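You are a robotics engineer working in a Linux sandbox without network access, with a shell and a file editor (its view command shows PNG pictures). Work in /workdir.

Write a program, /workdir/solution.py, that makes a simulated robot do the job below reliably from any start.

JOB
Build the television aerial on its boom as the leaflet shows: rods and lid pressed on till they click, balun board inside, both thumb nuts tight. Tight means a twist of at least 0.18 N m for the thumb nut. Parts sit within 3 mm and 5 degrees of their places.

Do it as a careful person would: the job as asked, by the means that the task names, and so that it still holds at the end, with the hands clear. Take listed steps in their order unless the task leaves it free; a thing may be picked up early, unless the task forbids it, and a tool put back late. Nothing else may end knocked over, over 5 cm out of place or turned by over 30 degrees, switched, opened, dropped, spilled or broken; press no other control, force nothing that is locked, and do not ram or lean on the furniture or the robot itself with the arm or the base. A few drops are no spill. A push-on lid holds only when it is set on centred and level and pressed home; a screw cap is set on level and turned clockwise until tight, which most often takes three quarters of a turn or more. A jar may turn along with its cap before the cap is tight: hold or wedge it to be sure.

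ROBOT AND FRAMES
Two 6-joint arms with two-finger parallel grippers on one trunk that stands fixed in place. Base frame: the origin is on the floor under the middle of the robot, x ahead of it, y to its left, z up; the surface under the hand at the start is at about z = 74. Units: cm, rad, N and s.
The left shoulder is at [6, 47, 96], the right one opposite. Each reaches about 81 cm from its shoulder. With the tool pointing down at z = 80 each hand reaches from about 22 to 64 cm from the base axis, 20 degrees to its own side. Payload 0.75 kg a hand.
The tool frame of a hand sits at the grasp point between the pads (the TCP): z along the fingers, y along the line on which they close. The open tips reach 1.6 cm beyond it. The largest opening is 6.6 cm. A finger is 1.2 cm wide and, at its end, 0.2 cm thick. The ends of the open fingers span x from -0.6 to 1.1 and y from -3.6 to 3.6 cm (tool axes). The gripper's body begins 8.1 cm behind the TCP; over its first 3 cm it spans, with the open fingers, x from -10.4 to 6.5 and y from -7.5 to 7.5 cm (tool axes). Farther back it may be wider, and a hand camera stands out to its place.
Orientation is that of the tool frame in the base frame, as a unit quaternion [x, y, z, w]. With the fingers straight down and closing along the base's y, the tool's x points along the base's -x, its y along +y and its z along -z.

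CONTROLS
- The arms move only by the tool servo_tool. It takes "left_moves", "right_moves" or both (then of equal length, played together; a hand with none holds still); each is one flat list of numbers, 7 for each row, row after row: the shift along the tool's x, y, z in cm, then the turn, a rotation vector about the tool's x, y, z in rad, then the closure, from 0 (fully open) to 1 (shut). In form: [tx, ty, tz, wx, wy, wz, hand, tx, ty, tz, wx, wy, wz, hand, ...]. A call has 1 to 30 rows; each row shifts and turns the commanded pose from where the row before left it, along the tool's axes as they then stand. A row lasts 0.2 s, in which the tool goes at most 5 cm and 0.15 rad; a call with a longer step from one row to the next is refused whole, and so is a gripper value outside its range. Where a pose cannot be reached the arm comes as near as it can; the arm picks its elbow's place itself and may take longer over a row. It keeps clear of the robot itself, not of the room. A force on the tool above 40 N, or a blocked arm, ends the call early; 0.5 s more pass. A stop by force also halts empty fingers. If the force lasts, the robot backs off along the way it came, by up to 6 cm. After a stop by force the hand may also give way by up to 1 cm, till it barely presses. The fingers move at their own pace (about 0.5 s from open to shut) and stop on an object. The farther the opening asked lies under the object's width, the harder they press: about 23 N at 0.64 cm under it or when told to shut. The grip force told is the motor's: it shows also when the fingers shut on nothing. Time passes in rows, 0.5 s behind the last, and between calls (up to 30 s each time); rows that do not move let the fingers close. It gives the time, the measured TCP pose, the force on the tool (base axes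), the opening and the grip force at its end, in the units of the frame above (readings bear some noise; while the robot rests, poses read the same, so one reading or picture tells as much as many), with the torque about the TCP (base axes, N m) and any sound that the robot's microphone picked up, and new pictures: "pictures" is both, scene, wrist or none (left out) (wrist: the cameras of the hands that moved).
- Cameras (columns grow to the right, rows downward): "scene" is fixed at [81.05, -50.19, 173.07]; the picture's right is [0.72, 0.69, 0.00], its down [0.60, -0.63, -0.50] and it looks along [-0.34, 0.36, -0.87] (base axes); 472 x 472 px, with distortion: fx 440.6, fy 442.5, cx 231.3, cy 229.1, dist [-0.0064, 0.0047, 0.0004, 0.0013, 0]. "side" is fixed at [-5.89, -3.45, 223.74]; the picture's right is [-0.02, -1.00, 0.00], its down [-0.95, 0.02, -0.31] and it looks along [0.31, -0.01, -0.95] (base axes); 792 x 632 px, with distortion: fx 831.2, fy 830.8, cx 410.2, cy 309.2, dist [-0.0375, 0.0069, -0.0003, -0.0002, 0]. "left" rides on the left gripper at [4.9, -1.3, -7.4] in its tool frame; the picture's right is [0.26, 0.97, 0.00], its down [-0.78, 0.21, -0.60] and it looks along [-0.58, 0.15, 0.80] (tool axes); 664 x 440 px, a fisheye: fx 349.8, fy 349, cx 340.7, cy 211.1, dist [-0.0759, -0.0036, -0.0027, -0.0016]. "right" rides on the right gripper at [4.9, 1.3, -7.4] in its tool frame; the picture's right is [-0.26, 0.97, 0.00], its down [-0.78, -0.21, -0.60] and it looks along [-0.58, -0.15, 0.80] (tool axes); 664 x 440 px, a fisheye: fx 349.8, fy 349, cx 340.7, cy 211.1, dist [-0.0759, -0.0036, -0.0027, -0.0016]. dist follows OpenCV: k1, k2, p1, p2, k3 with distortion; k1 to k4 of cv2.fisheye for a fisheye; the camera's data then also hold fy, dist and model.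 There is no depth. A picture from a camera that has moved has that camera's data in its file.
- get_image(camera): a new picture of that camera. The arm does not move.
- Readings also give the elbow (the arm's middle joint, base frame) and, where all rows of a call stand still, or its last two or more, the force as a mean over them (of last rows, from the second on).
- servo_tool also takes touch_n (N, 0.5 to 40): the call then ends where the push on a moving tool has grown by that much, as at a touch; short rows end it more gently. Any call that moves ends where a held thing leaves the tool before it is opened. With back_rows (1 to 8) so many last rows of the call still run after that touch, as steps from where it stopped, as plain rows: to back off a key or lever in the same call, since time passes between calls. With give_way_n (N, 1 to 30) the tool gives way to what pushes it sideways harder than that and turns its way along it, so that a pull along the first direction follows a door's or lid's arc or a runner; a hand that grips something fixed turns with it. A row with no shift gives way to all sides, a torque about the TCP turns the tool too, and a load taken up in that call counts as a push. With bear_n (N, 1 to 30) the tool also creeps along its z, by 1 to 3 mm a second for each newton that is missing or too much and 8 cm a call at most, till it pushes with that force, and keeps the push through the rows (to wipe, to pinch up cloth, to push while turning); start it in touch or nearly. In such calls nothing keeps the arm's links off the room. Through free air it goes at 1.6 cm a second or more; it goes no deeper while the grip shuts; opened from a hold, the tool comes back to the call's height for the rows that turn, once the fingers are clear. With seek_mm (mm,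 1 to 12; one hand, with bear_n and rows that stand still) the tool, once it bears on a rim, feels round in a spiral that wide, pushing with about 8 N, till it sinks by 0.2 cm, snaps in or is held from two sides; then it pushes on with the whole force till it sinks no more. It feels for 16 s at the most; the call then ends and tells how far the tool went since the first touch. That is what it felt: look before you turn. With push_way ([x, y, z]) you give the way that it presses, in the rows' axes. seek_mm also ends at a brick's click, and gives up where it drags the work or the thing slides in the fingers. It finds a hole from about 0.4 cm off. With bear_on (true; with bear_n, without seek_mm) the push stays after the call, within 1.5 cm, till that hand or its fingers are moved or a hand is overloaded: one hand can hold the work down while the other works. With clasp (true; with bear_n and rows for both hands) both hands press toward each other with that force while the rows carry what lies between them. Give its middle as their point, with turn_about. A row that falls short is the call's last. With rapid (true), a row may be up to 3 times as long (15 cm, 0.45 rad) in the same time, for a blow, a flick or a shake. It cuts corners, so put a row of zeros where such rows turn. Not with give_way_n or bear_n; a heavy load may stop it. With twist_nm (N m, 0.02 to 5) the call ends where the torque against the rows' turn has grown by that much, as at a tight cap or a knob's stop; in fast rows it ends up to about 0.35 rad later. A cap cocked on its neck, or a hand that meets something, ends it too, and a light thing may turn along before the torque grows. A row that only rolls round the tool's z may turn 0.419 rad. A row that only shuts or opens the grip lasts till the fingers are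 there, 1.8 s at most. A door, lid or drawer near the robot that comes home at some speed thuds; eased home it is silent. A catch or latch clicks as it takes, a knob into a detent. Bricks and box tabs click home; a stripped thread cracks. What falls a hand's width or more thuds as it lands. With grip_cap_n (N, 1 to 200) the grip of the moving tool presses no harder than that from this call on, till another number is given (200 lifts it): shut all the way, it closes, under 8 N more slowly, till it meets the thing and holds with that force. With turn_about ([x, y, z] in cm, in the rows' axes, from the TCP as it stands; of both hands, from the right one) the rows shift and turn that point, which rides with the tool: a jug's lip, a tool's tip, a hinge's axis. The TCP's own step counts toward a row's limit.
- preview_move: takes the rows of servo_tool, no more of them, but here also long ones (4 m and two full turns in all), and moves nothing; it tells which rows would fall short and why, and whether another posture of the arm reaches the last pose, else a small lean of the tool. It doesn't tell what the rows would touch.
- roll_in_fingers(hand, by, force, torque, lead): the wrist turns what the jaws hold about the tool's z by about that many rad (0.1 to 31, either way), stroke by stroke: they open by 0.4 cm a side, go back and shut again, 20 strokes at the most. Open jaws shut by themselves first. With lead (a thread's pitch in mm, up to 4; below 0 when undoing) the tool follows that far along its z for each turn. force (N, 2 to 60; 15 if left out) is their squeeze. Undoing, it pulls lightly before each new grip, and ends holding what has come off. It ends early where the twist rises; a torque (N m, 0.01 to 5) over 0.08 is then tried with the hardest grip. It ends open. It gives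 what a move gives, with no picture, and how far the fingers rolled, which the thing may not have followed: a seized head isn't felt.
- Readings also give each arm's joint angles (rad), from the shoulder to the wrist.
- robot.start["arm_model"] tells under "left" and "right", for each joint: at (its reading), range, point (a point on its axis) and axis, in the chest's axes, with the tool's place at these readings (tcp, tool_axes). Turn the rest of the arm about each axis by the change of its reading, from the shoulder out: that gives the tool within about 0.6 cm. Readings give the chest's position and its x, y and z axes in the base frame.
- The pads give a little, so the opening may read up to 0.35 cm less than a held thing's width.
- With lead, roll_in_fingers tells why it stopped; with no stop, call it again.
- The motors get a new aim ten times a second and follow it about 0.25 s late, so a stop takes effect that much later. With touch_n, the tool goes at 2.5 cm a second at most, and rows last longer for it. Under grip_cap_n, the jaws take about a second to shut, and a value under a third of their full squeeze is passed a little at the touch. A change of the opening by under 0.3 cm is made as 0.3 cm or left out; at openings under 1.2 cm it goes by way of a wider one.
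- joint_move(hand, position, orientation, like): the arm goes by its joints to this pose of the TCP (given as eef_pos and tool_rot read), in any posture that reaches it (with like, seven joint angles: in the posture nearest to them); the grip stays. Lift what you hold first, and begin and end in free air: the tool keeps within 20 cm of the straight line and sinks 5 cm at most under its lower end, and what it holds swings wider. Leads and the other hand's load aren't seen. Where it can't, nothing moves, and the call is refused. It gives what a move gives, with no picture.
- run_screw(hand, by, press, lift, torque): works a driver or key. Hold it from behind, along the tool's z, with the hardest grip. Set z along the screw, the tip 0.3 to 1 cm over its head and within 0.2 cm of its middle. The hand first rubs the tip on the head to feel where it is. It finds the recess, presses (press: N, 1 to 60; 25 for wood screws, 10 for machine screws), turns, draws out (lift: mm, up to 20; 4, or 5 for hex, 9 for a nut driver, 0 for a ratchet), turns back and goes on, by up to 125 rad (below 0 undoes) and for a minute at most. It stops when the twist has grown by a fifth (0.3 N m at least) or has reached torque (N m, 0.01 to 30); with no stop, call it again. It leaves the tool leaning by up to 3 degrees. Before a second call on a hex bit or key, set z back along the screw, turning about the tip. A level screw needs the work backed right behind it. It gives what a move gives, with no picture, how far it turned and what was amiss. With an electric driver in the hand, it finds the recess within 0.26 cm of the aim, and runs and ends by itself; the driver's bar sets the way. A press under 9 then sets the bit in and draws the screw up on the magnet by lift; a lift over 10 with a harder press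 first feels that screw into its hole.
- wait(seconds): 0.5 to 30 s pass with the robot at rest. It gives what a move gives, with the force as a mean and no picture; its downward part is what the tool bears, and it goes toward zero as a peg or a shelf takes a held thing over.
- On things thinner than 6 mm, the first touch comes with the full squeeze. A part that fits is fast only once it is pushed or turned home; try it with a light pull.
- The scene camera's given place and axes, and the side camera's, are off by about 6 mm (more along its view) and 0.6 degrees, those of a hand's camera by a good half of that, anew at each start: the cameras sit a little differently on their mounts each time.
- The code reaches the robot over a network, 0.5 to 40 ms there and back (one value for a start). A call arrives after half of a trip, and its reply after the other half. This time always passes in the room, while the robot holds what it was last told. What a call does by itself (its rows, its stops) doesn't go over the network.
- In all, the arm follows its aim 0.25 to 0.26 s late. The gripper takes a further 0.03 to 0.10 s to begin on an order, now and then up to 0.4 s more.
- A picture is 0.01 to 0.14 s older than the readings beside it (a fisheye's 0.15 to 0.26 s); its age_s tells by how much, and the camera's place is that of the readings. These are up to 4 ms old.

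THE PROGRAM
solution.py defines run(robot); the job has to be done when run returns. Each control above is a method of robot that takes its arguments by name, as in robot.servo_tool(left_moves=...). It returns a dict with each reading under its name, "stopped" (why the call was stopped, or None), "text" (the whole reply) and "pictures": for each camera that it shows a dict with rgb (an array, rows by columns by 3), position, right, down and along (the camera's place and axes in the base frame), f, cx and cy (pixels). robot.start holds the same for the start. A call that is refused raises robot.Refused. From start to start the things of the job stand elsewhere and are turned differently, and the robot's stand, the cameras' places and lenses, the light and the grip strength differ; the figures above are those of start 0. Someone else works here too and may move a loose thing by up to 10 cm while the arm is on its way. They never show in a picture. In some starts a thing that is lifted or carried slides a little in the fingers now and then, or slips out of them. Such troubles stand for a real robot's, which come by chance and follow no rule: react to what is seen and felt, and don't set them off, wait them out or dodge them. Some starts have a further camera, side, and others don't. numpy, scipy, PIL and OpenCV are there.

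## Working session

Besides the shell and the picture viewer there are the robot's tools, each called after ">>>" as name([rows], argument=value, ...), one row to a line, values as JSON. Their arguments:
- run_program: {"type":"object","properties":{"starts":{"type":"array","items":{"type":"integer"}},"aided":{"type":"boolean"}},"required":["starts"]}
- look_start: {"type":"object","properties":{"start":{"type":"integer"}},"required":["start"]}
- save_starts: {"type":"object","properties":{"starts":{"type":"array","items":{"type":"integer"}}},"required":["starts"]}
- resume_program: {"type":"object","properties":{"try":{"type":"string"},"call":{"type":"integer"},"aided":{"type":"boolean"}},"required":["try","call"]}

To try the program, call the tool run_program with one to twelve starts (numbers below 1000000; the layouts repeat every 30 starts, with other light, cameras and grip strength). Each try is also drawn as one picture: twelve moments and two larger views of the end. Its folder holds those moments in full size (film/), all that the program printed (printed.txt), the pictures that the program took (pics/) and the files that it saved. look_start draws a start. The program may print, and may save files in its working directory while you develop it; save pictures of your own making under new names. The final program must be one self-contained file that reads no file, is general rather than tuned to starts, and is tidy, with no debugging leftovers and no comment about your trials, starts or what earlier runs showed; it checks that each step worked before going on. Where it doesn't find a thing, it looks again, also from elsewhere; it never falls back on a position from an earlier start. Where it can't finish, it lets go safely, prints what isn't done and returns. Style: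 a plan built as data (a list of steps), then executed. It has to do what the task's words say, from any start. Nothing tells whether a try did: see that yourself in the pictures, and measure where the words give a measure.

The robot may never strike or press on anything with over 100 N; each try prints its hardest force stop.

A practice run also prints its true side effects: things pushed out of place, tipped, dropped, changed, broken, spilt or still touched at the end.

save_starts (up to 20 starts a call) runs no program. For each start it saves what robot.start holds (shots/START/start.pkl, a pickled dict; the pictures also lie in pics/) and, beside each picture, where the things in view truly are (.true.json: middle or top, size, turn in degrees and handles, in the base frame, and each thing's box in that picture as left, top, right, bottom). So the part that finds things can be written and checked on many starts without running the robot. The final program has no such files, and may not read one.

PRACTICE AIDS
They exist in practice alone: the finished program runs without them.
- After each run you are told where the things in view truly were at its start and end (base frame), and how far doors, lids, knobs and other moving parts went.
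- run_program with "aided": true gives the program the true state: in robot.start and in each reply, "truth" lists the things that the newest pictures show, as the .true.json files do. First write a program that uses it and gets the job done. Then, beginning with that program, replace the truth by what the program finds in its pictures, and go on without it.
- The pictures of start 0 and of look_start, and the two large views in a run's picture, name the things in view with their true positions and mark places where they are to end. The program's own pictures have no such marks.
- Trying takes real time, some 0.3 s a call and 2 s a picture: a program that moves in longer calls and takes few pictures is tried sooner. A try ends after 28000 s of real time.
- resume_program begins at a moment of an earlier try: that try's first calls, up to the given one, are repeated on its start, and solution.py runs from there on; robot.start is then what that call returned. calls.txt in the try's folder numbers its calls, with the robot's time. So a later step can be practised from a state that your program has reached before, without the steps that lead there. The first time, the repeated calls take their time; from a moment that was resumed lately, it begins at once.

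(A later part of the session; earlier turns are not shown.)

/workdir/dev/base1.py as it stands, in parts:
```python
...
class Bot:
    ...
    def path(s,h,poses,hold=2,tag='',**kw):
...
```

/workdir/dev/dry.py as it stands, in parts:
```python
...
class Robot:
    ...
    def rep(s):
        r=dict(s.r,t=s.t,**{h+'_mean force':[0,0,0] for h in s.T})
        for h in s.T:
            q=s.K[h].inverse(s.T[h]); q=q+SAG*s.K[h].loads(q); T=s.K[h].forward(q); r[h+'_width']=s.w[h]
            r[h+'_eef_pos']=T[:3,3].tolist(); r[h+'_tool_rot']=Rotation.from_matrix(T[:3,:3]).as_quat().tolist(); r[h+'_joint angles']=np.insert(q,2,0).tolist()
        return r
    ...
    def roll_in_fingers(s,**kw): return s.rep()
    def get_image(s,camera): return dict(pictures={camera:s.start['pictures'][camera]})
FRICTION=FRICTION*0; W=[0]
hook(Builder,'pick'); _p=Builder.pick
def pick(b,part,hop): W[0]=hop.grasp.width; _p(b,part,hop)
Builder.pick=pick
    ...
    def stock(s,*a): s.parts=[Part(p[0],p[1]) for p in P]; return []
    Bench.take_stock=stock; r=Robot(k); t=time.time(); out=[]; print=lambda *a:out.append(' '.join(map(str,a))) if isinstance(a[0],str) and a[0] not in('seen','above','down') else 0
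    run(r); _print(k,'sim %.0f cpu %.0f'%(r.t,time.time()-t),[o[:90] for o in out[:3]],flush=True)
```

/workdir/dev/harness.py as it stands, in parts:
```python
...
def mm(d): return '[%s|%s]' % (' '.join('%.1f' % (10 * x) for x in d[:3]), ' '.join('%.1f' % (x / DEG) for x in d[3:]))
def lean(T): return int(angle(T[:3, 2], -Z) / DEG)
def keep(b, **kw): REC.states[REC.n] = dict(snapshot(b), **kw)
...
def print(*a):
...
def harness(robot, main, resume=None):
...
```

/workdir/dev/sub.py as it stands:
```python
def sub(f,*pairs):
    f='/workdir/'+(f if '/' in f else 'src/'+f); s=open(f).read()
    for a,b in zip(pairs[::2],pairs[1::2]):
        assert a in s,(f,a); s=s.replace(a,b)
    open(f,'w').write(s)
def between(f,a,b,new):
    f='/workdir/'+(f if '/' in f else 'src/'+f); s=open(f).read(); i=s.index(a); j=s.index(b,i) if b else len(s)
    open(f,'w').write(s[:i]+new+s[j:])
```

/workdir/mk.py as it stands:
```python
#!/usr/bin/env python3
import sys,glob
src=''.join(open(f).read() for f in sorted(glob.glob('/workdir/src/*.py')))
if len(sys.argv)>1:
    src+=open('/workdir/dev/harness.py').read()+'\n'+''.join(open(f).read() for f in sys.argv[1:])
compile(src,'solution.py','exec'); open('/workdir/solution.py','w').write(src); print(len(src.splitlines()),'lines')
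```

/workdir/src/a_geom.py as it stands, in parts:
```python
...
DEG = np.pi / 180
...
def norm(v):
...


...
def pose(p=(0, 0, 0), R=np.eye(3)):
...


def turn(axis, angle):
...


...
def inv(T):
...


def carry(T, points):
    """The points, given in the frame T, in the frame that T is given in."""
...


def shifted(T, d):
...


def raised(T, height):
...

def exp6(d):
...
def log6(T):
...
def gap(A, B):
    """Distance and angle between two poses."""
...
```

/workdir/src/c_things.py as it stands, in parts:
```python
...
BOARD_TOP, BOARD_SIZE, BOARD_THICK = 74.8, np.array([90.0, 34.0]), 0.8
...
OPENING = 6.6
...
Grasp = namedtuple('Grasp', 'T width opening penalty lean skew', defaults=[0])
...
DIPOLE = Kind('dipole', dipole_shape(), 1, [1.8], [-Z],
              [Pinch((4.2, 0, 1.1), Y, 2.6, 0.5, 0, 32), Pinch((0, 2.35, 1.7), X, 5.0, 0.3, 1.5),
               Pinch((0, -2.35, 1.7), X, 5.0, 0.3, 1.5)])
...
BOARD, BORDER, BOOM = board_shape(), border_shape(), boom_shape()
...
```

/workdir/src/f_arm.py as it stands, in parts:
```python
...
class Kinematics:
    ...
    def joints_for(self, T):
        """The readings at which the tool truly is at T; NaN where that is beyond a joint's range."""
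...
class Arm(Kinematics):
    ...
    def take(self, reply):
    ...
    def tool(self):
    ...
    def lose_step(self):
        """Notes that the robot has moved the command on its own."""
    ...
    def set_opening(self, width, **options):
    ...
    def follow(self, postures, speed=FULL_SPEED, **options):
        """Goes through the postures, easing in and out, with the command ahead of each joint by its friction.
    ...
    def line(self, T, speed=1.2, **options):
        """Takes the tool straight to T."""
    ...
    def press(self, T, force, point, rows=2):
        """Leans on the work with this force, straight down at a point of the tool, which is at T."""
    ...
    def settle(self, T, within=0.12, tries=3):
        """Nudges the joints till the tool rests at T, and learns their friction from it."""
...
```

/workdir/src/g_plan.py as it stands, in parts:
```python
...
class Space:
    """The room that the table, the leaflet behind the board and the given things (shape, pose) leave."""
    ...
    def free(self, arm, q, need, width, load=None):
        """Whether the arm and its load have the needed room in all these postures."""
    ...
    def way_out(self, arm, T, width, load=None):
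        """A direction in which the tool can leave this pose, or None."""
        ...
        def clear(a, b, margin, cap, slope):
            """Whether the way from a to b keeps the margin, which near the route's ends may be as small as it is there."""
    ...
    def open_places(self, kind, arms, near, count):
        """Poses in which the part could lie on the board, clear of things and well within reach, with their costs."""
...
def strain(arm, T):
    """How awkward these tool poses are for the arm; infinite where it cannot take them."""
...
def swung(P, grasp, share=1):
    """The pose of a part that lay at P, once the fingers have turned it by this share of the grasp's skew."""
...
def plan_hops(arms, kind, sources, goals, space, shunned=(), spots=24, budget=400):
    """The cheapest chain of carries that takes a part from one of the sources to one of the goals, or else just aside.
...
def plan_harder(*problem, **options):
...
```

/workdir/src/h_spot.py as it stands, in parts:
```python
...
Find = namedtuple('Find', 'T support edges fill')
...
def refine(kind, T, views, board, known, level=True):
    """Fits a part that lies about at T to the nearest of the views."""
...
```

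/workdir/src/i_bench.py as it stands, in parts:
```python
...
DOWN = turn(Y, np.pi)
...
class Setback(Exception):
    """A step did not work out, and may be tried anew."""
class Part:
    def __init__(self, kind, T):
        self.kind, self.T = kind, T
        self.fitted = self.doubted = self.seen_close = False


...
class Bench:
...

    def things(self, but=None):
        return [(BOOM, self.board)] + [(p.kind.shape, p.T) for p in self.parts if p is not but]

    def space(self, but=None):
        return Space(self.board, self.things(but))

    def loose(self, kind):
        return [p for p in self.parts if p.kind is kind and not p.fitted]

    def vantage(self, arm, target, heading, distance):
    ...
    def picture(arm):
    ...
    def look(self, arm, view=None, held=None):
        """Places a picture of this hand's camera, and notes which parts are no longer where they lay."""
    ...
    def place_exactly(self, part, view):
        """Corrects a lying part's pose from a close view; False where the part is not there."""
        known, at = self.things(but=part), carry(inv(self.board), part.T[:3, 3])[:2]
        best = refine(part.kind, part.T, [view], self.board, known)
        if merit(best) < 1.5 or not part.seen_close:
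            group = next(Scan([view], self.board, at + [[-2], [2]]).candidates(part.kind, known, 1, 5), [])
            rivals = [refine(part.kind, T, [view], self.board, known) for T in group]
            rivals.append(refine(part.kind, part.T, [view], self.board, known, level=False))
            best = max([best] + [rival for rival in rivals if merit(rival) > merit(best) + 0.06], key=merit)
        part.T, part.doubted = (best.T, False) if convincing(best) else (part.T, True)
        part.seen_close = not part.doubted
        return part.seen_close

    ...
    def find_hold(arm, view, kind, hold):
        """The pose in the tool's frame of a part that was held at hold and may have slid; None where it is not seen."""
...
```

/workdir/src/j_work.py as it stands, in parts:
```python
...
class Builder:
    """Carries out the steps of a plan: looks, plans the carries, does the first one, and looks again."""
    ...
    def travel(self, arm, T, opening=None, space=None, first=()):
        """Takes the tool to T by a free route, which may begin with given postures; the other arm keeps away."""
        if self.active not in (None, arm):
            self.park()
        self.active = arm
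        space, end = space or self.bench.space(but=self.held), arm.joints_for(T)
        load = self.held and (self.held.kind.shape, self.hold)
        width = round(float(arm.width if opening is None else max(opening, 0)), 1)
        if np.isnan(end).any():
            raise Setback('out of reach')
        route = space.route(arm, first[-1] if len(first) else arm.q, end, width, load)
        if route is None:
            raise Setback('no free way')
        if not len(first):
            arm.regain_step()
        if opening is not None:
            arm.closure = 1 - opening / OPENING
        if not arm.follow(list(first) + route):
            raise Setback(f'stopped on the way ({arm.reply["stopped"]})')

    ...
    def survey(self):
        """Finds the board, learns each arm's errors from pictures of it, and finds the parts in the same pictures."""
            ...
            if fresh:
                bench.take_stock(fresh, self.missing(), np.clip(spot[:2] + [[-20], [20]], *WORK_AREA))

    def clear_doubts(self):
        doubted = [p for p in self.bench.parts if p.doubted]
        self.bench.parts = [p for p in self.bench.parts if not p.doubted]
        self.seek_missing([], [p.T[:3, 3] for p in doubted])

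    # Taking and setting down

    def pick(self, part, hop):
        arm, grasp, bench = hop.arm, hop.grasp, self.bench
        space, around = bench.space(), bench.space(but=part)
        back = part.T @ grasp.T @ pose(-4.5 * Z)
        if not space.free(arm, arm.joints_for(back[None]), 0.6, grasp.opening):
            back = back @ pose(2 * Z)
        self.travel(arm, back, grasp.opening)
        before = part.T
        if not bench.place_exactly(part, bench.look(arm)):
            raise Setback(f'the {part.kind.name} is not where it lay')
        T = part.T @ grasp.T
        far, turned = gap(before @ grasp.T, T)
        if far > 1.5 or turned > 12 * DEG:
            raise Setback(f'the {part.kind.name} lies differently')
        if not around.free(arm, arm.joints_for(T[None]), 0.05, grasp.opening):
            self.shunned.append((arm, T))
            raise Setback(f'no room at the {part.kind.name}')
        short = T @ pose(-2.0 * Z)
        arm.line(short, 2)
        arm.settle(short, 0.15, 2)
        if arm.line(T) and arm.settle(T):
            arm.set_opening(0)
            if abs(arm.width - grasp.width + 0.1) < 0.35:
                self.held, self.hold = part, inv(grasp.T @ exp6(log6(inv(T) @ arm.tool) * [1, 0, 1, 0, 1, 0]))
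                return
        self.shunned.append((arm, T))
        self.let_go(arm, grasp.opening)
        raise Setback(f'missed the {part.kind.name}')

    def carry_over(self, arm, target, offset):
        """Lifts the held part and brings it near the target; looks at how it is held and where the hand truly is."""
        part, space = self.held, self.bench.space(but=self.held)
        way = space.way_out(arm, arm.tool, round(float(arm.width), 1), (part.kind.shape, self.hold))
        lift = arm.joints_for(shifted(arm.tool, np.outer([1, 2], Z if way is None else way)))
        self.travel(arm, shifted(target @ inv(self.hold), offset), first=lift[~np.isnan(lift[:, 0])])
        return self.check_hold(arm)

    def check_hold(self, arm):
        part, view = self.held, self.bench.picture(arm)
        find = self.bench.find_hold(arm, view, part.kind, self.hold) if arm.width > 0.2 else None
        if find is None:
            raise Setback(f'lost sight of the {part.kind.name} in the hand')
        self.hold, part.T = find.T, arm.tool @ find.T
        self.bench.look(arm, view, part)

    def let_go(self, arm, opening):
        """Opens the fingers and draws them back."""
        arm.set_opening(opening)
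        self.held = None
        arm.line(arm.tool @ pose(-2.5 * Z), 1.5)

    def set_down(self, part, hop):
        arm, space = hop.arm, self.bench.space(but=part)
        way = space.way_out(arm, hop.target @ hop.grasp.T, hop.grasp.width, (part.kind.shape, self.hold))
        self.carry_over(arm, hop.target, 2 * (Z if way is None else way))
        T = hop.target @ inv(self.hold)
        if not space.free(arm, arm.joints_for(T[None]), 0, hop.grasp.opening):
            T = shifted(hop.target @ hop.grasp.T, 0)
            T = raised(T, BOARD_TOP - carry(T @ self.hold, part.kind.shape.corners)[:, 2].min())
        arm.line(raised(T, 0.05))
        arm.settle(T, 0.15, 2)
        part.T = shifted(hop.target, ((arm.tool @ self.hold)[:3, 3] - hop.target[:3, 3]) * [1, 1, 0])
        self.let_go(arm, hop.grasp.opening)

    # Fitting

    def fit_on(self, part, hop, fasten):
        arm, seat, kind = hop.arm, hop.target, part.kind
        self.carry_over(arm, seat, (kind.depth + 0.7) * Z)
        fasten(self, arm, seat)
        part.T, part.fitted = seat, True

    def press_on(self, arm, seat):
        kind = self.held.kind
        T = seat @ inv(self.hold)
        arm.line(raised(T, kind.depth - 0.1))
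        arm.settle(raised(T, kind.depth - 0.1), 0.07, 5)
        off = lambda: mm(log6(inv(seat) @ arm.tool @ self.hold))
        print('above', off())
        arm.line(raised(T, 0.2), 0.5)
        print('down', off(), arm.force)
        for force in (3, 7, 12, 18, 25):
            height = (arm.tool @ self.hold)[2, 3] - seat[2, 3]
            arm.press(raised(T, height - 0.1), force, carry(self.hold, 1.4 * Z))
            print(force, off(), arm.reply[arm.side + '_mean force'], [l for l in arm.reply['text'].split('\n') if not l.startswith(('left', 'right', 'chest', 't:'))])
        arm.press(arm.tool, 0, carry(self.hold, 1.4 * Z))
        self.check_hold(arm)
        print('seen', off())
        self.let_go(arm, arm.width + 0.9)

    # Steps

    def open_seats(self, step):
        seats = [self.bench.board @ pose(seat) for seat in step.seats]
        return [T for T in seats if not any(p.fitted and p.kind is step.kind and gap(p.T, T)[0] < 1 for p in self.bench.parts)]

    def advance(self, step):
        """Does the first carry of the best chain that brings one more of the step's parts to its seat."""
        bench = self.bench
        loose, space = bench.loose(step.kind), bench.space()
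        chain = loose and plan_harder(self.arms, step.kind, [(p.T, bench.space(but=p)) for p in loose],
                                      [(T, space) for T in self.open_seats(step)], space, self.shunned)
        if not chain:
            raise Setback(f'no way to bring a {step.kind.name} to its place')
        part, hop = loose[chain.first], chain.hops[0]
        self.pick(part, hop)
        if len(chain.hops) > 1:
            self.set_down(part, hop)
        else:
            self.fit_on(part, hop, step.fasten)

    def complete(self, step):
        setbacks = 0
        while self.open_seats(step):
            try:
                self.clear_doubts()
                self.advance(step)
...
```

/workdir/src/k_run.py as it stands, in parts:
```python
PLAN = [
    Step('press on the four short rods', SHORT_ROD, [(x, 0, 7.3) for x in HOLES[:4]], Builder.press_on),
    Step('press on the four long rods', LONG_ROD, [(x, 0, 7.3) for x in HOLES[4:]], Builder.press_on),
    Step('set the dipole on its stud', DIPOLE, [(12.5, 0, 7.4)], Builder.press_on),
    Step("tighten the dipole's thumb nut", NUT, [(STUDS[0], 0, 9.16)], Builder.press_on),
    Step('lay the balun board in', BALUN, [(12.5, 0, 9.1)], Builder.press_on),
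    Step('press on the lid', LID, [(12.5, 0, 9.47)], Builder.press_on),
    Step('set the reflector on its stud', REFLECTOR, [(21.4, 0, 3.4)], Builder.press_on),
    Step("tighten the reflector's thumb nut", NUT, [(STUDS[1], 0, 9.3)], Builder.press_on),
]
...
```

```bash
cd /workdir && export OMP_NUM_THREADS=1 && python3 - <<'E'
import sys; sys.path.append('dev')
from sub import *
sub('src/i_bench.py','self.fitted = self.doubted = self.seen_close = False','self.fitted = self.doubted = self.seen_close = self.vetted = False',
'''    def things(self, but=None):
        return [(BOOM, self.board)] + [(p.kind.shape, p.T) for p in self.parts if p is not but]

    def space(self, but=None):
        return Space(self.board, self.things(but))

    def loose(self, kind):
        return [p for p in self.parts if p.kind is kind and not p.fitted]
''','''    def things(self, *but):
        return [(BOOM, self.board)] + [(p.kind.shape, p.T) for p in self.parts if p not in but]

    def space(self, *but, more=()):
        return Space(self.board, self.things(*but) + list(more))

    def loose(self, kind=None):
        return [p for p in self.parts if kind in (None, p.kind) and not p.fitted]
''','self.things(but=part)','self.things(part)')
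sub('src/j_work.py','space(but=self.held)','space(self.held)','''        if not arm.follow(list(first) + route):
            raise Setback(f'stopped on the way ({arm.reply["stopped"]})')''','''        if not arm.follow(list(first) + route, functools.partial(space.speeds, arm, width, load)):
            raise Setback('stopped on the way')''')
between('src/j_work.py','    # Taking and setting down',None,'''    # Taking and setting down

    def pick(self, part, hop):
        arm, grasp, bench = hop.arm, hop.grasp, self.bench
        space, around, planned = bench.space(), bench.space(part), swung(part.T, grasp) @ grasp.T
        back = planned @ pose(-4.5 * Z)
        if not space.free(arm, arm.joints_for(back[None]), 0.6, grasp.opening):
            back = back @ pose(2 * Z)
        self.shunned.append((arm, planned))
        self.travel(arm, back, grasp.opening)
        if not bench.place_exactly(part, bench.look(arm)):
            self.shunned.pop()
            raise Setback(f'the {part.kind.name} is not where it lay')
        T = swung(part.T, grasp) @ grasp.T
        far, turned = gap(planned, T)
        if far > 1.5 or turned > 12 * DEG or not around.free(arm, arm.joints_for(T[None]), 0.05, grasp.opening):
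            raise Setback(f'the {part.kind.name} lies differently')
        short = T @ pose(-2.0 * Z)
        if arm.line(short, 2) and arm.settle(short, 0.15, 2) and arm.line(T) and arm.settle(T):
            if grasp.skew:
                arm.set_opening(0, grip_cap_n=6)
            arm.set_opening(0, grip_cap_n=200)
            if abs(arm.width - grasp.width + 0.1) < 0.35:
                self.held, self.hold = part, inv(grasp.T @ exp6(log6(inv(T) @ arm.tool) * [1, 0, 1, 0, 1, 0]))
                self.shunned.pop()
                return
        self.let_go(arm, grasp.opening)
        raise Setback(f'missed the {part.kind.name}')

    def carry_over(self, arm, target, offset):
        """Lifts the held part and brings it near the target; looks at how it is held and where the hand truly is."""
        part, space = self.held, self.bench.space(self.held)
        way = space.way_out(arm, arm.tool, round(float(arm.width), 1), (part.kind.shape, self.hold))
        lift = arm.joints_for(shifted(arm.tool, np.outer([1, 2], Z if way is None else way)))
        self.travel(arm, shifted(target @ inv(self.hold), offset), first=lift[~np.isnan(lift[:, 0])] if arm.in_step else ())
        self.check_hold(arm)

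    def check_hold(self, arm):
        part, view = self.held, self.bench.picture(arm)
        find = self.bench.find_hold(arm, view, part.kind, self.hold) if arm.width > 0.2 else None
        if find is None:
            raise Setback(f'lost sight of the {part.kind.name} in the hand')
        self.hold, part.T = find.T, arm.tool @ find.T
        self.bench.look(arm, view, part)

    def let_go(self, arm, opening):
        """Opens the fingers and draws them back."""
        arm.set_opening(opening)
        self.held = None
        arm.line(arm.tool @ pose(-2.5 * Z), 1.5)

    def aim(self, arm, target, opening):
        """The tool's pose that puts the held part, as it is held now, at the target."""
        T = target @ inv(self.hold)
        if not self.bench.space(self.held).free(arm, arm.joints_for(T[None]), 0, opening):
            raise Setback(f'the {self.held.kind.name} has slid too far in the fingers')
        return T

    def set_down(self, part, hop):
        arm, space = hop.arm, self.bench.space(part)
        way = space.way_out(arm, hop.target @ hop.grasp.T, hop.grasp.width, (part.kind.shape, self.hold))
        offset = 2 * (Z if way is None else way)
        self.carry_over(arm, hop.target, offset)
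        T = self.aim(arm, hop.target, hop.grasp.opening)
        if gap(arm.tool, shifted(T, offset))[1] > 4 * DEG:
            arm.line(shifted(T, offset))
        if not (arm.line(raised(T, 0.05)) and arm.settle(T, 0.15, 2)):
            raise Setback(f'could not set the {part.kind.name} down')
        part.T = shifted(hop.target, ((arm.tool @ self.hold)[:3, 3] - hop.target[:3, 3]) * [1, 1, 0])
        part.vetted = False
        self.let_go(arm, hop.grasp.opening)

    def move(self, part, hop):
        self.pick(part, hop)
        self.set_down(part, hop)

    def empty_hand(self):
        """After a setback: sets down what the hand holds, or notes that it has lost it."""
        arm, part, bench = self.active, self.held, self.bench
        try:
            self.check_hold(arm)
        except Setback:
            return self.lay_down_blindly(arm, part)
        width = round(float(arm.width) + 0.1, 1)
        source = End(part.T, None, (arm, Grasp(inv(self.hold), width, min(width + 1.2, OPENING), 0, None)))
        space = bench.space(part)
        goals = [End(T, space) for step in self.plan if step.kind is part.kind for T in self.open_seats(step)]
        chain = (plan_hops(self.arms, part.kind, [source], goals, space)
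                 or plan_harder(self.arms, part.kind, [source], [], space))
        if not chain:
            return self.lay_down_blindly(arm, part)
        self.set_down(part, chain.hops[0])

    def lay_down_blindly(self, arm, part):
        """Lets go, low over an open place, of a part whose lie in the fingers is unknown; it will be looked for."""
        part.doubted, space = True, self.bench.space(part)
        if arm.width > 0.2:
            places, costs = space.open_places(DIPOLE, [arm], arm.tool[None, :3, 3], 6)
            tools = shifted(DOWN, places[:, :3, 3] * [1, 1, 0] + (BOARD_TOP + part.kind.shape.radius + 5) * Z)
            self.travel(arm, tools[(costs + strain(arm, tools)).argmin()])
            arm.line(raised(arm.tool, BOARD_TOP + 2.2 - arm.tool[2, 3]), 0.5, touch_n=4)
        part.T = arm.tool @ self.hold
        self.let_go(arm, OPENING if arm.width > 3 else 4.5)

    # Fitting

    def height(self, arm, seat):
        return (arm.tool @ self.hold)[2, 3] - seat[2, 3]

    def pass_gate(self, arm, T, seat, gate):
        """Lines the held part up just above where it may catch, and lets it down past there, feeling round if it does."""
        above, below = raised(T, gate + 0.3), raised(T, gate - 0.55)
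        if not (arm.line(above) and arm.settle(above, 0.06, 5)):
            return False
        print('above', mm(log6(inv(seat) @ arm.tool @ self.hold)))
        arm.line(below, 0.4)
        print('below', mm(log6(inv(seat) @ arm.tool @ self.hold)), arm.force)
        for radius in (0.1, 0.2):
            if self.height(arm, seat) > gate - 0.3:
                circle = carry(turn(Z, np.arange(9) * np.pi / 4), radius * X)
                arm.follow(arm.joints_for(shifted(below, np.vstack([circle, 0 * X]))), 0.8 * radius)
                print('felt', mm(log6(inv(seat) @ arm.tool @ self.hold)), arm.force)
        return self.height(arm, seat) < gate - 0.3

    def lower(self, arm, seat, gates):
        """Lets the held part down past these heights over its seat; where it catches, looks again and tries anew."""
        for attempt in range(3):
            if attempt:
                self.check_hold(arm)
            T = self.aim(arm, seat, round(float(arm.width) + 0.6, 1))
            if all(self.pass_gate(arm, T, seat, gate) for gate in gates):
                return T
            self.back_off(arm, seat)
        raise Setback(f'the {self.held.kind.name} does not go on')

    def back_off(self, arm, seat):
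        arm.line(raised(arm.tool, self.held.kind.gates[0] + 1 - self.height(arm, seat)), 0.8)

    def lean_on(self, arm, T, seat, force):
        arm.press(raised(T, self.height(arm, seat) - 0.1), force, self.hold[:3, 3])
        print('press', force, mm(log6(inv(seat) @ arm.tool @ self.hold)), arm.reply[arm.side + '_mean force'])

    def press_on(self, arm, seat):
        """Presses the part on till it clicks."""
        T = self.lower(arm, seat, self.held.kind.gates)
        arm.line(raised(T, 0.15), 0.5)
        for force in (6, 14, 20, 27, 34):
            self.lean_on(arm, T, seat, force)
            if arm.reply.get('heard'):
                return arm.press(arm.tool, 0, self.hold[:3, 3])
        self.back_off(arm, seat)
        raise Setback(f'the {self.held.kind.name} does not click')

    def rest_on(self, arm, seat):
        """Lets the part down till its seat bears it."""
        T = self.lower(arm, seat, self.held.kind.gates)
        arm.line(raised(T, 0.05), 0.5)
        self.lean_on(arm, T, seat, 2)
        if self.height(arm, seat) > 0.3:
            self.back_off(arm, seat)
            raise Setback(f'the {self.held.kind.name} does not go home')

    def screw_on(self, arm, seat):
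        T = seat @ inv(self.hold)
        arm.line(raised(T, 1.7)); arm.settle(raised(T, 1.7), 0.06, 5)
        off = lambda: mm(log6(inv(seat) @ arm.tool @ self.hold))
        print('above', off())
        for h in (1.2, 0.8):
            arm.line(raised(T, h), 0.4); print('at', h, off(), arm.force)
        self.lean_on(arm, T, seat, 3)
        self.bench.picture(arm)
        for k in range(3):
            arm.take(self.robot.roll_in_fingers(hand=arm.side, by=6.3, force=15, torque=0.3, lead=1))
            print('rolled', off(), arm.force, arm.torque, arm.width, arm.q, [l for l in arm.reply['text'].split('\\n') if not l.startswith(('left_', 'right_', 'chest'))])
            arm.closure = 1 - arm.width / OPENING
            self.bench.picture(arm)
        arm.lose_step()

    def fit_on(self, part, hop, fasten):
        arm, seat = hop.arm, hop.target
        self.pick(part, hop)
        self.carry_over(arm, seat, (part.kind.gates[0] + 1) * Z)
        fasten(self, arm, seat)
        part.T, part.fitted = seat, True
        self.let_go(arm, min(hop.grasp.width + 0.8, OPENING))
        find = refine(part.kind, seat, [self.bench.look(arm)], self.bench.board, self.bench.things(part), level=False)
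        print('FITTED', mm(log6(inv(seat) @ find.T)), find[1:])

    # Steps

    def seats(self, step):
        return [self.bench.board @ pose(seat) for seat in step.seats]

    def open_seats(self, step):
        return [T for T in self.seats(step)
                if not any(p.fitted and p.kind is step.kind and gap(p.T, T)[0] < 1 for p in self.bench.parts)]

    def early_hop(self, part):
        """A carry that the part needs now, because the aerial would stand in the way by the time of its turn; or None."""
        bench, kind = self.bench, part.kind
        last = max(k for k, step in enumerate(self.plan) if step.kind is kind)
        built = [(step.kind.shape, T) for step in self.plan[:last] for T in self.seats(step)]
        seats = self.open_seats(self.plan[last])
        goals = [End(T, Space(bench.board, [(BOOM, bench.board)] + built)) for T in seats]
        built += [(kind.shape, T) for T in self.seats(self.plan[last]) if len(seats) > 1]
        gone = [p for p in bench.loose() if p.kind not in [step.kind for step in self.plan[last + 1:]]]
        then = bench.space(part, *gone, more=built)
        late = plan_hops(self.arms, kind, [End(part.T, then)], goals, then)
        if late and late.cost < 11.5 * len(late.hops) + 3:
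            return None
        early = plan_harder(self.arms, kind, [End(part.T, bench.space(part))], goals, bench.space(part, more=built), self.shunned)
        return early.hops[0] if early and len(early.hops) > 1 and (not late or early.cost < late.cost - 3) else None

    def look_ahead(self):
        """Moves the loose parts that would get out of reach to where they can be had later."""
        def distance(part):
            return abs(carry(inv(self.bench.board), part.T[:3, 3])[1])

        for part in sorted(self.bench.loose(), key=distance, reverse=True):
            if not part.vetted:
                hop = self.early_hop(part)
                if hop:
                    self.move(part, hop)
                part.vetted = True

    def best_chain(self, step, *ignored):
        bench, loose = self.bench, self.bench.loose(step.kind)
        space = bench.space(*ignored)
        return loose and (plan_hops if ignored else plan_harder)(
            self.arms, step.kind, [End(p.T, bench.space(p, *ignored)) for p in loose],
            [End(T, space) for T in self.open_seats(step)], space, self.shunned)

    def make_room(self, step):
        """Moves aside a part that keeps the hands from the step's parts or seats."""
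        bench = self.bench
        spots = np.array([T[:3, 3] for T in [p.T for p in bench.loose(step.kind)] + self.open_seats(step)])
        others = [p for p in bench.loose() if p.kind is not step.kind]
        for part in sorted(others, key=lambda p: norm(carry(p.T, p.kind.shape.cloud)[:, None] - spots).min())[:4]:
            if self.best_chain(step, part):
                aside = plan_harder(self.arms, part.kind, [End(part.T, bench.space(part))], [], bench.space(), self.shunned)
                if aside:
                    return self.move(part, aside.hops[0])
        raise Setback(f'no way to bring a {step.kind.name} to its place')

    def advance(self, step):
        """Does the first carry of the best chain that brings one more of the step's parts to its seat."""
        chain = self.best_chain(step)
        if not chain:
            return self.make_room(step)
        part, hop = self.bench.loose(step.kind)[chain.first], chain.hops[0]
        if len(chain.hops) > 1:
            self.move(part, hop)
            part.vetted = True
        else:
            self.fit_on(part, hop, step.fasten)

    def complete(self, step):
        setbacks = 0
        while self.open_seats(step) and setbacks < 6:
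            try:
                if self.held:
                    self.empty_hand()
                self.clear_doubts()
                self.look_ahead()
                self.advance(step)
            except Setback as setback:
                print(f'{step.what}: {setback}')
                setbacks += 1
        return not self.open_seats(step)
''')
sub('src/k_run.py',"(12.5, 0, 7.4)], Builder.press_on","(12.5, 0, 7.4)], Builder.rest_on","9.16)], Builder.press_on","9.16)], Builder.screw_on","9.1)], Builder.press_on","9.1)], Builder.rest_on","3.4)], Builder.press_on","3.4)], Builder.rest_on","9.3)], Builder.press_on","9.3)], Builder.screw_on")
sub('dev/dry.py',"r=dict(s.r,t=s.t,","r=dict(s.r,t=s.t,heard='snap',","not in('seen','above','down')","not in('seen','above','down','below','press','FITTED','at','rolled','felt')",
"def pick(b,part,hop): W[0]=hop.grasp.width;","def pick(b,part,hop): H.append(part.kind.name[0]+hop.arm.side[0].upper()+'%d%d'%(lean(part.T@hop.grasp.T)/10+.5,lean(hop.target@hop.grasp.T)/10+.5)+('m' if hop.grasp.width<1 else '')+('s%d'%round(hop.grasp.skew/DEG) if hop.grasp.skew else '')+('*' if hop.target[2,3]>78 else '')); W[0]=hop.grasp.width;",
"FRICTION=FRICTION*0;","refine=lambda kind,T,*a,**k:Find(T,1,1,1); H=[]; FRICTION=FRICTION*0;","[o[:90] for o in out[:3]],flush=True)","len(H),' '.join(H),[o[:90] for o in out[:2]+out[2:][-1:]],flush=True); H.clear()")
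E
cat > dev/dr.sh <<'E'
export OMP_NUM_THREADS=1; cd /workdir; echo "$@" | tr ' ' '\n' | xargs -P 2 -n 1 python3 dev/dry.py 2>&1 | sort -n
E
time sh dev/dr.sh 0 2 6 7 11 27
```

```text
0 sim 831 cpu 54 33 lL33 lR11m sL45 tR11 sL00* sR54 sL00* sR45 sL00* sR00 sR45 sL00* lR22* lR45 lR11* lL45 lL11* lR00 lR54 lR33* dL33 dR00* tL45 tL00 tR00* bL00 bR11* lL11 lR11* rR00* tL00 tL45 tR00* []
2 sim 822 cpu 82 32 lL11 sL45 sL00* sR54 sL00* sR11 sL54 sL00* lR00 sR45 sL00* lR11* lL45 lL00* lR22 lR54 lR33* lL22 lL54 lL11* dL22 dR00* tR00 tR54 tR00* bL11 bR00* lL00 lR00* rR00* tR55 tR00* []
6 sim 815 cpu 56 33 lL11m sR00 sL11* sR45 sL00* sL54 sL11* sR00 sR45 sL11* lL45 lR11* lL44m lR33* lR33 lL54 lL22* lR11m lR54 lR33* dL11 dL44 dR11* tR00* bL22 bL11 bR00* lL22 lR00* rR00* tR00 tR54 tR00* []
7 sim 817 cpu 62 32 lR44m sL45 sL00* sL54 sL00* sR45 sL11* sR00 sL45 sL22* lR11* lL44m lR11* lR00 lR45 lR33* lR11m lR45 lR44* dL11 dR33 dR00* tR45 tR00* bL11 bR00* lL11 lR11* rR00* tR11 tR54 tR00* []
11 sim 808 cpu 67 32 tR00 lL00 sL45 sL00* sR45 sL00* sR36 sL00* sL00 sL54 sL00* lL54 lL00* lR45 lR11* lR54 lR33* lR11ms-12 lR36 lL11* dL22 dR00* tR63 tR00* bL11 bR00* lL00 lR00* rR00* tR11 tR54 tR00* []
27 sim 872 cpu 79 36 lL33ms12 tR00 sR45 sL00* sR00 sL54 sL00* sR11 sL54 sL00* sR00 sR45 sL11* lR45 lR00* lL45 lR00* lR00 lR54 lR11* lR22 lR45 lR22* bL00 dL00 dL44 dR11* tR54 tR00* bL11 bR00* lL44 lR11* rR00* tR55 tR00* []
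real	3m45.062s
user	5m52.989s
sys	0m41.240s
```

```bash
cd /workdir && export OMP_NUM_THREADS=1 && cat > dev/m2.py <<'E'
def run(robot):
    def main(robot):
        b = Builder(robot, PLAN); b.survey(); keep(b, at='surveyed')
        for p in b.bench.parts: p.vetted = True
        Builder.look_ahead = lambda s: None
        for step in PLAN[2:7]:
            if not b.complete(step): break
        keep(b, at='end')
    harness(robot, main)
E
./mk.py dev/m2.py
```

```text
1961 lines
```

>>> run_program(starts=[0,4])

```text
start 0: the program ran to its end; ended at 1296 s after 525 calls; force stops 0; side effects: none; picture: runs/016_start0/film.png
truly, at the start (base frame, cm): dipole middle [55.0, 36.2, 76.2], turned 119.0 degrees; balun board middle [37.0, 32.7, 75.9], turned 122.0 degrees; reflector grid middle [49.0, -37.3, 80.2], turned -90.0 degrees; short director rod middle [34.0, 10.0, 75.7], turned 65.0 degrees; short director rod middle [31.9, -9.2, 75.7], turned -96.0 degrees; short director rod middle [33.6, -24.9, 75.7], turned 88.0 degrees; short director rod middle [33.7, -45.4, 75.7], turned -176.0 degrees; long director rod middle [60.9, 16.0, 75.7], turned -5.0 degrees; long director rod middle [57.7, -2.8, 75.7], turned 143.0 degrees; long director rod middle [59.7, -18.5, 76.3], turned 0.0 degrees; long director rod middle [56.7, -47.1, 75.7], turned 77.0 degrees; dipole lid middle [34.2, 23.5, 76.1], turned 21.0 degrees; thumb nut middle [32.1, -5.1, 76.1], turned -141.0 degrees; thumb nut middle [33.8, -13.5, 76.1], turned 64.0 degrees; aerial boom middle [46.0, -2.5, 80.0], turned -90.0 degrees; blue job board middle [46.0, -2.5, 74.4], turned -90.0 degrees
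truly, at the end (base frame, cm): dipole middle [46.0, -16.6, 83.7], turned -91.0 degrees; balun board middle [46.0, -15.1, 85.2], turned -90.0 degrees; reflector grid middle [49.0, -37.4, 80.2], turned -90.0 degrees; short director rod middle [34.0, 10.0, 75.7], turned 66.0 degrees; short director rod middle [31.9, -9.2, 75.7], turned -96.0 degrees; short director rod middle [33.6, -24.9, 75.7], turned 89.0 degrees; short director rod middle [33.7, -45.4, 75.7], turned -176.0 degrees; long director rod middle [60.9, 16.0, 75.7], turned -5.0 degrees; long director rod middle [34.3, 2.1, 75.7], turned -138.0 degrees; long director rod middle [59.7, -18.5, 76.3], turned 0.0 degrees; long director rod middle [56.7, -47.1, 75.7], turned 76.0 degrees; dipole lid middle [37.2, 15.7, 76.1], turned 60.0 degrees; thumb nut middle [46.0, -19.5, 86.3], turned 134.0 degrees; thumb nut middle [33.5, -13.4, 76.1], turned 154.0 degrees; aerial boom middle [46.0, -2.5, 80.0], turned -90.0 degrees; blue job board middle [46.0, -2.5, 74.4], turned -90.0 degrees
truly, parts that move: brown mailer right inner wall turns from 90 (shut) to 0 (open) degrees: 0 at the start, 0 to 0 on the way, 0 at the end

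start 4: the program ran to its end; ended at 593 s after 260 calls; force stops 0; side effects: none; picture: runs/016_start4/film.png
truly, at the start (base frame, cm): dipole middle [50.5, 26.9, 76.2], turned -90.0 degrees; balun board middle [46.6, 38.3, 75.7], turned 117.0 degrees; reflector grid middle [49.0, -42.3, 80.2], turned -90.0 degrees; short director rod middle [29.8, 14.1, 75.7], turned 34.0 degrees; short director rod middle [27.0, -6.6, 75.5], turned 172.0 degrees; short director rod middle [35.1, -24.7, 75.7], turned -17.0 degrees; short director rod middle [40.5, -51.0, 75.7], turned 70.0 degrees; long director rod middle [59.7, 12.5, 76.3], turned 0.0 degrees; long director rod middle [58.3, -1.6, 75.7], turned -139.0 degrees; long director rod middle [57.1, -28.7, 75.7], turned -15.0 degrees; long director rod middle [58.8, -50.9, 75.7], turned 101.0 degrees; dipole lid middle [29.5, 25.7, 76.1], turned -123.0 degrees; thumb nut middle [32.7, -55.6, 75.7], turned -78.0 degrees; thumb nut middle [27.1, -27.4, 75.3], turned -180.0 degrees; aerial boom middle [46.0, -7.5, 80.0], turned -90.0 degrees; blue job board middle [46.0, -7.5, 74.4], turned -90.0 degrees
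truly, at the end (base frame, cm): dipole middle [46.0, -21.5, 83.7], turned -90.0 degrees; balun board middle [46.1, -20.0, 85.2], turned 90.0 degrees; reflector grid middle [46.0, -31.1, 83.5], turned -90.0 degrees; short director rod middle [29.8, 14.1, 75.7], turned 34.0 degrees; short director rod middle [27.0, -6.6, 75.5], turned 172.0 degrees; short director rod middle [35.1, -24.7, 75.7], turned -17.0 degrees; short director rod middle [40.5, -51.0, 75.7], turned 70.0 degrees; long director rod middle [59.7, 12.5, 76.3], turned 0.0 degrees; long director rod middle [58.3, -1.6, 75.7], turned -139.0 degrees; long director rod middle [57.1, -28.7, 75.7], turned -15.0 degrees; long director rod middle [58.8, -50.9, 75.7], turned 101.0 degrees; dipole lid middle [46.0, -19.9, 85.7], turned -90.0 degrees; thumb nut middle [46.0, -24.5, 86.1], turned 55.0 degrees; thumb nut middle [27.1, -27.4, 75.3], turned -180.0 degrees; aerial boom middle [46.0, -7.5, 80.0], turned -90.0 degrees; blue job board middle [46.0, -7.5, 74.4], turned -90.0 degrees
truly, parts that move: brown mailer right inner wall turns from 90 (shut) to 0 (open) degrees: 0 at the start, 0 to 0 on the way, 0 at the end
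```

```bash
cd /workdir && cut -c1-420 runs/016_start0/trace.txt
```

```text
18 41 calibrated left 1457 6 [-0.85  2.05 -0.07] [ 0.13  0.2  -0.24 -0.59 -2.04  6.18]
33 81 calibrated right 1393 6 [-0.31  2.51  0.08] [ 1.48  0.42 -0.04 -6.85 -0.36 -2.88]
34 88 stock 14
34 88 PICK long rod right at [59. -2.] lean 10 9 w 0.6 to [35.  5. 76.]
36 105   reg 155 [-0.1 -3.2 0.3|-0.2 -0.1 -0.1]
36 105   exact True [-0.6 -2.4 0.7|-0.0 0.1 0.2] sup 0.87 fill 0.92 n 84
44 117   hold [-0.7 -0.4 -0.0|0.1 0.2 0.5] sup 0.88 fill 0.91 n 94 w 0.68
49 122 PICK dipole left at [56. 37.] lean 0 0 w 2.6 to [42. 40. 75.]
52 132   exact True [-0.2 -0.2 -0.6|-1.1 -1.2 -0.2] sup 0.37 fill 0.92 n 343
62 146   hold [0.5 0.3 0.4|-0.3 -0.1 -0.1] sup 0.94 fill 0.95 n 372 w 2.56
65 150 PICK dipole left at [42. 40.] lean 50 50 w 5.0 to [56.  3. 75.]
67 156   exact True [-0.6 -0.8 -0.0|-0.3 -0.2 0.5] sup 0.68 fill 0.98 n 388
72 165   hold [0.4 0.2 0.2|0.3 0.2 0.1] sup 0.96 fill 0.99 n 439 w 4.95
77 171 PICK dipole right at [56.  2.] lean 39 39 w 5.0 to [ 41. -41.  75.]
80 181   exact True [0.4 1.5 -1.4|0.2 -0.3 0.2] sup 0.91 fill 0.60 n 375
89 195   hold [0.8 0.2 0.3|-0.4 -0.0 -0.2] sup 0.90 fill 0.67 n 482 w 4.95
92 199 PICK dipole right at [ 41. -41.] lean 20 20 w 2.6 to [ 46. -13.  82.]
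94 204   exact True [0.4 -0.7 -1.0|0.1 -0.5 0.2] sup 0.92 fill 0.78 n 361
103 219   hold [-0.0 0.1 -0.4|-0.0 0.2 1.0] sup 0.92 fill 0.80 n 349 w 2.56
109 224 above [0.4 0.7 20.7|-0.1 0.2 -0.4]
110 225 below [-0.3 -0.7 12.3|0.1 0.3 0.2] [2.  0.8 0.1]
112 228 press 2 [0.0 -0.6 1.3|0.2 -0.1 -0.0] [-2.19, -1.82, 4.31]
115 232 FITTED [0.1 -0.3 1.1|-0.0 -0.6 0.1] (np.float64(0.9054060868940608), np.float64(367.0776963288524), np.float64(0.8214581167097572))
115 232 PICK thumb nut left at [31. -4.] lean 40 50 w 2.56 to [34. 17. 75.]
118 244   exact True [1.2 4.9 -0.2|0.3 -1.3 0.0] sup 0.87 fill 0.93 n 66
127 260   hold [-0.1 -0.1 -0.3|-0.1 0.6 -0.1] sup 0.80 fill 0.51 n 53 w 2.42
130 264 PICK thumb nut left at [34. 17.] lean 9 9 w 2.56 to [34. -2. 75.]
132 272   reg 222 [-2.6 -0.3 3.1|-0.2 0.1 0.1]
132 272   exact True [2.5 -0.1 -1.2|1.0 -1.3 0.5] sup 0.85 fill 0.66 n 62
140 282   hold [1.1 -0.0 0.6|-0.2 -0.5 0.0] sup 0.78 fill 0.91 n 73 w 2.42
145 287 PICK thumb nut right at [34. -2.] lean 0 0 w 2.56 to [ 46. -18.  84.]
148 297   exact True [0.0 -1.8 0.2|1.0 0.0 0.2] sup 0.93 fill 0.68 n 54
155 306   hold [-0.6 0.3 0.6|0.3 -0.9 -0.1] sup 0.79 fill 0.83 n 63 w 2.42
158 309 above [-0.4 -0.4 17.2|-0.3 -0.1 -0.1]
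159 310 at 1.2 [0.9 -0.4 12.4|-0.4 0.1 -0.1] [0.2 1.5 2.6]
160 311 at 0.8 [-0.1 -1.4 8.6|-0.2 -0.1 0.0] [0.3 0.6 5. ]
161 313 press 3 [0.0 -1.6 8.3|-0.1 -0.0 0.0] [-0.7, -0.2, 8.77]
163 376 rolled [-1.7 -1.5 -6.0|-0.2 -4.7 -169.5] [1.1 0.5 1.5] [0.   0.02 0.  ] 6.6 [0.55 0.57 1.38 0.15 1.22 3.06] ['t: 376.5', 'fingers rolled: 4.869', 'strokes: 4']
165 443 STOP the grip shut on nothing
165 443 rolled [-8.8 0.4 -15.3|-2.1 0.0 -45.6] [5.5 2.8 1.6] [ 0.16 -0.04  0.04] 3.67 [0.55 0.59 1.38 0.17 1.2  0.89] ['t: 442.8', 'fingers rolled: 0.314', 'strokes: 1', 'stopped: the grip shut on nothing']
167 453 STOP the jaws are shut, and hold nothing
167 453 rolled [-9.5 -1.4 -15.0|-2.8 0.8 -45.3] [3.3 3.1 3.1] [ 0.06 -0.08 -0.08] 3.58 [0.54 0.58 1.39 0.19 1.19 0.87] ['t: 453.4', 'fingers rolled: 0.0', 'strokes: 0', 'stopped: the jaws are shut, and hold nothing']
171 458 FITTED [0.2 0.1 5.8|1.5 -1.3 -0.2] (np.float64(0.7532422522857577), np.float64(60.40669435199329), np.float64(0.8611849932603433))
171 458 PICK balun board left at [37. 35.] lean 0 0 w 2.6 to [37. 17. 75.]
175 466   exact True [-0.3 -0.2 -1.2|-0.1 -0.0 0.2] sup 0.93 fill 0.71 n 113
181 475   hold [-0.4 0.0 0.1|0.0 0.1 0.2] sup 0.90 fill 0.74 n 134 w 2.5
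184 478 PICK balun board right at [37. 18.] lean 40 40 w 2.0 to [ 33. -17.  75.]
187 487   exact True [-0.4 2.8 -1.4|0.4 -0.3 -0.2] sup 0.90 fill 0.70 n 100
195 499   hold None w 1.91
195 499 lay the balun board in: lost sight of the balun board in the hand
196 500   hold None w 1.91
198 509 STOP stopped in row 12 (right hand): the force on the tool changed by as much as was asked; the commanded pose now lies on the row's line, as far along as the tool got
205 520 stock 13
210 533 stock 13
215 545 stock 13
220 557 stock 13
225 570 stock 13
229 580 stock 13
234 593 stock 13
239 606 stock 13
244 619 stock 13
249 631 stock 13
254 643 stock 13
259 655 stock 13
264 668 stock 13
269 680 stock 13
273 691 stock 13
278 704 stock 13
278 704 lay the balun board in: no way to bring a balun board to its place
282 714 stock 13
287 726 stock 13
292 738 stock 13
297 751 stock 13
302 763 stock 13
307 775 stock 14
307 775 PICK balun board right at [ 39. -41.] lean 0 0 w 2.6 to [ 46. -13.  84.]
309 783   exact True [-0.3 0.1 -0.9|0.2 0.0 -3.8] sup 0.90 fill 0.50 n 105
317 794   hold None w 2.5
317 794 lay the balun board in: lost sight of the balun board in the hand
318 795   hold None w 2.5
320 803 STOP stopped in row 14 (right hand): the force on the tool changed by as much as was asked; the commanded pose now lies on the row's line, as far along as the tool got
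327 815 stock 13
332 828 stock 13
337 840 stock 13
342 852 stock 13
347 864 stock 13
351 875 stock 13
356 888 stock 13
361 901 stock 13
366 914 stock 13
371 926 stock 13
376 939 stock 13
381 951 stock 13
386 964 stock 13
391 977 stock 13
395 989 stock 13
399 999 stock 13
399 999 lay the balun board in: no way to bring a balun board to its place
404 1013 stock 13
409 1025 stock 13
414 1037 stock 13
419 1050 stock 13
424 1062 stock 13
429 1075 stock 13
434 1088 stock 13
439 1099 stock 14
439 1099 PICK balun board right at [ 41. -41.] lean 0 0 w 2.6 to [ 46. -13.  84.]
441 1104   exact True [-0.6 0.1 0.4|-0.2 0.1 -0.1] sup 0.90 fill 0.58 n 110
451 1118   hold [0.1 0.1 0.4|-0.0 0.2 0.0] sup 0.95 fill 0.64 n 128 w 2.5
452 1119 above [-0.4 -0.1 14.1|0.1 0.1 0.2]
453 1120 below [-0.8 0.7 7.4|0.2 0.2 0.2] [-0.1  0.7  1.3]
455 1123 press 2 [0.2 0.6 2.3|0.4 0.3 0.1] [-1.96, -1.14, 4.44]
458 1126 FITTED [0.2 1.0 3.7|-0.5 2.3 -0.4] (np.float64(0.9286400784511301), np.float64(104.17831971631927), np.float64(0.5933133079892113))
458 1126 PICK lid left at [34. 26.] lean 0 0 w 5.0 to [37. 18. 75.]
461 1134   exact True [-0.7 -0.4 -1.3|0.2 -0.2 0.5] sup 0.99 fill 0.83 n 120
469 1145   hold [-0.8 -0.0 -0.7|0.0 -0.4 0.0] sup 0.99 fill 0.91 n 160 w 4.9
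474 1150 PICK lid right at [37. 18.] lean 40 40 w 5.8 to [ 34. -29.  75.]
477 1159   exact False [0.0 0.0 0.0|0.0 0.0 0.0] sup 0.88 fill 0.03 n 113
477 1159 press on the lid: the lid is not where it lay
482 1173 stock 13
486 1184 stock 14
486 1184 PICK lid right at [37. 18.] lean 40 40 w 5.8 to [ 34. -29.  75.]
489 1193   exact False [0.0 0.0 0.0|0.0 0.0 0.0] sup 0.87 fill 0.02 n 115
489 1193 press on the lid: the lid is not where it lay
494 1207 stock 13
498 1218 stock 14
498 1218 PICK lid right at [37. 18.] lean 39 40 w 5.8 to [ 34. -29.  75.]
501 1227   exact False [0.0 0.0 0.0|0.0 0.0 0.0] sup 0.85 fill 0.02 n 114
501 1227 press on the lid: the lid is not where it lay
506 1241 stock 14
506 1241 PICK lid right at [37. 18.] lean 40 40 w 5.8 to [ 34. -29.  75.]
509 1250   exact False [0.0 0.0 0.0|0.0 0.0 0.0] sup 0.87 fill 0.03 n 114
509 1250 press on the lid: the lid is not where it lay
514 1264 stock 14
514 1264 PICK lid right at [37. 18.] lean 40 40 w 5.8 to [ 34. -29.  75.]
517 1273   exact False [0.0 0.0 0.0|0.0 0.0 0.0] sup 0.86 fill 0.03 n 114
517 1273 press on the lid: the lid is not where it lay
522 1286 stock 14
522 1286 PICK lid right at [37. 18.] lean 40 40 w 5.8 to [ 34. -29.  75.]
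525 1296   exact False [0.0 0.0 0.0|0.0 0.0 0.0] sup 0.88 fill 0.03 n 114
525 1296 press on the lid: the lid is not where it lay
```

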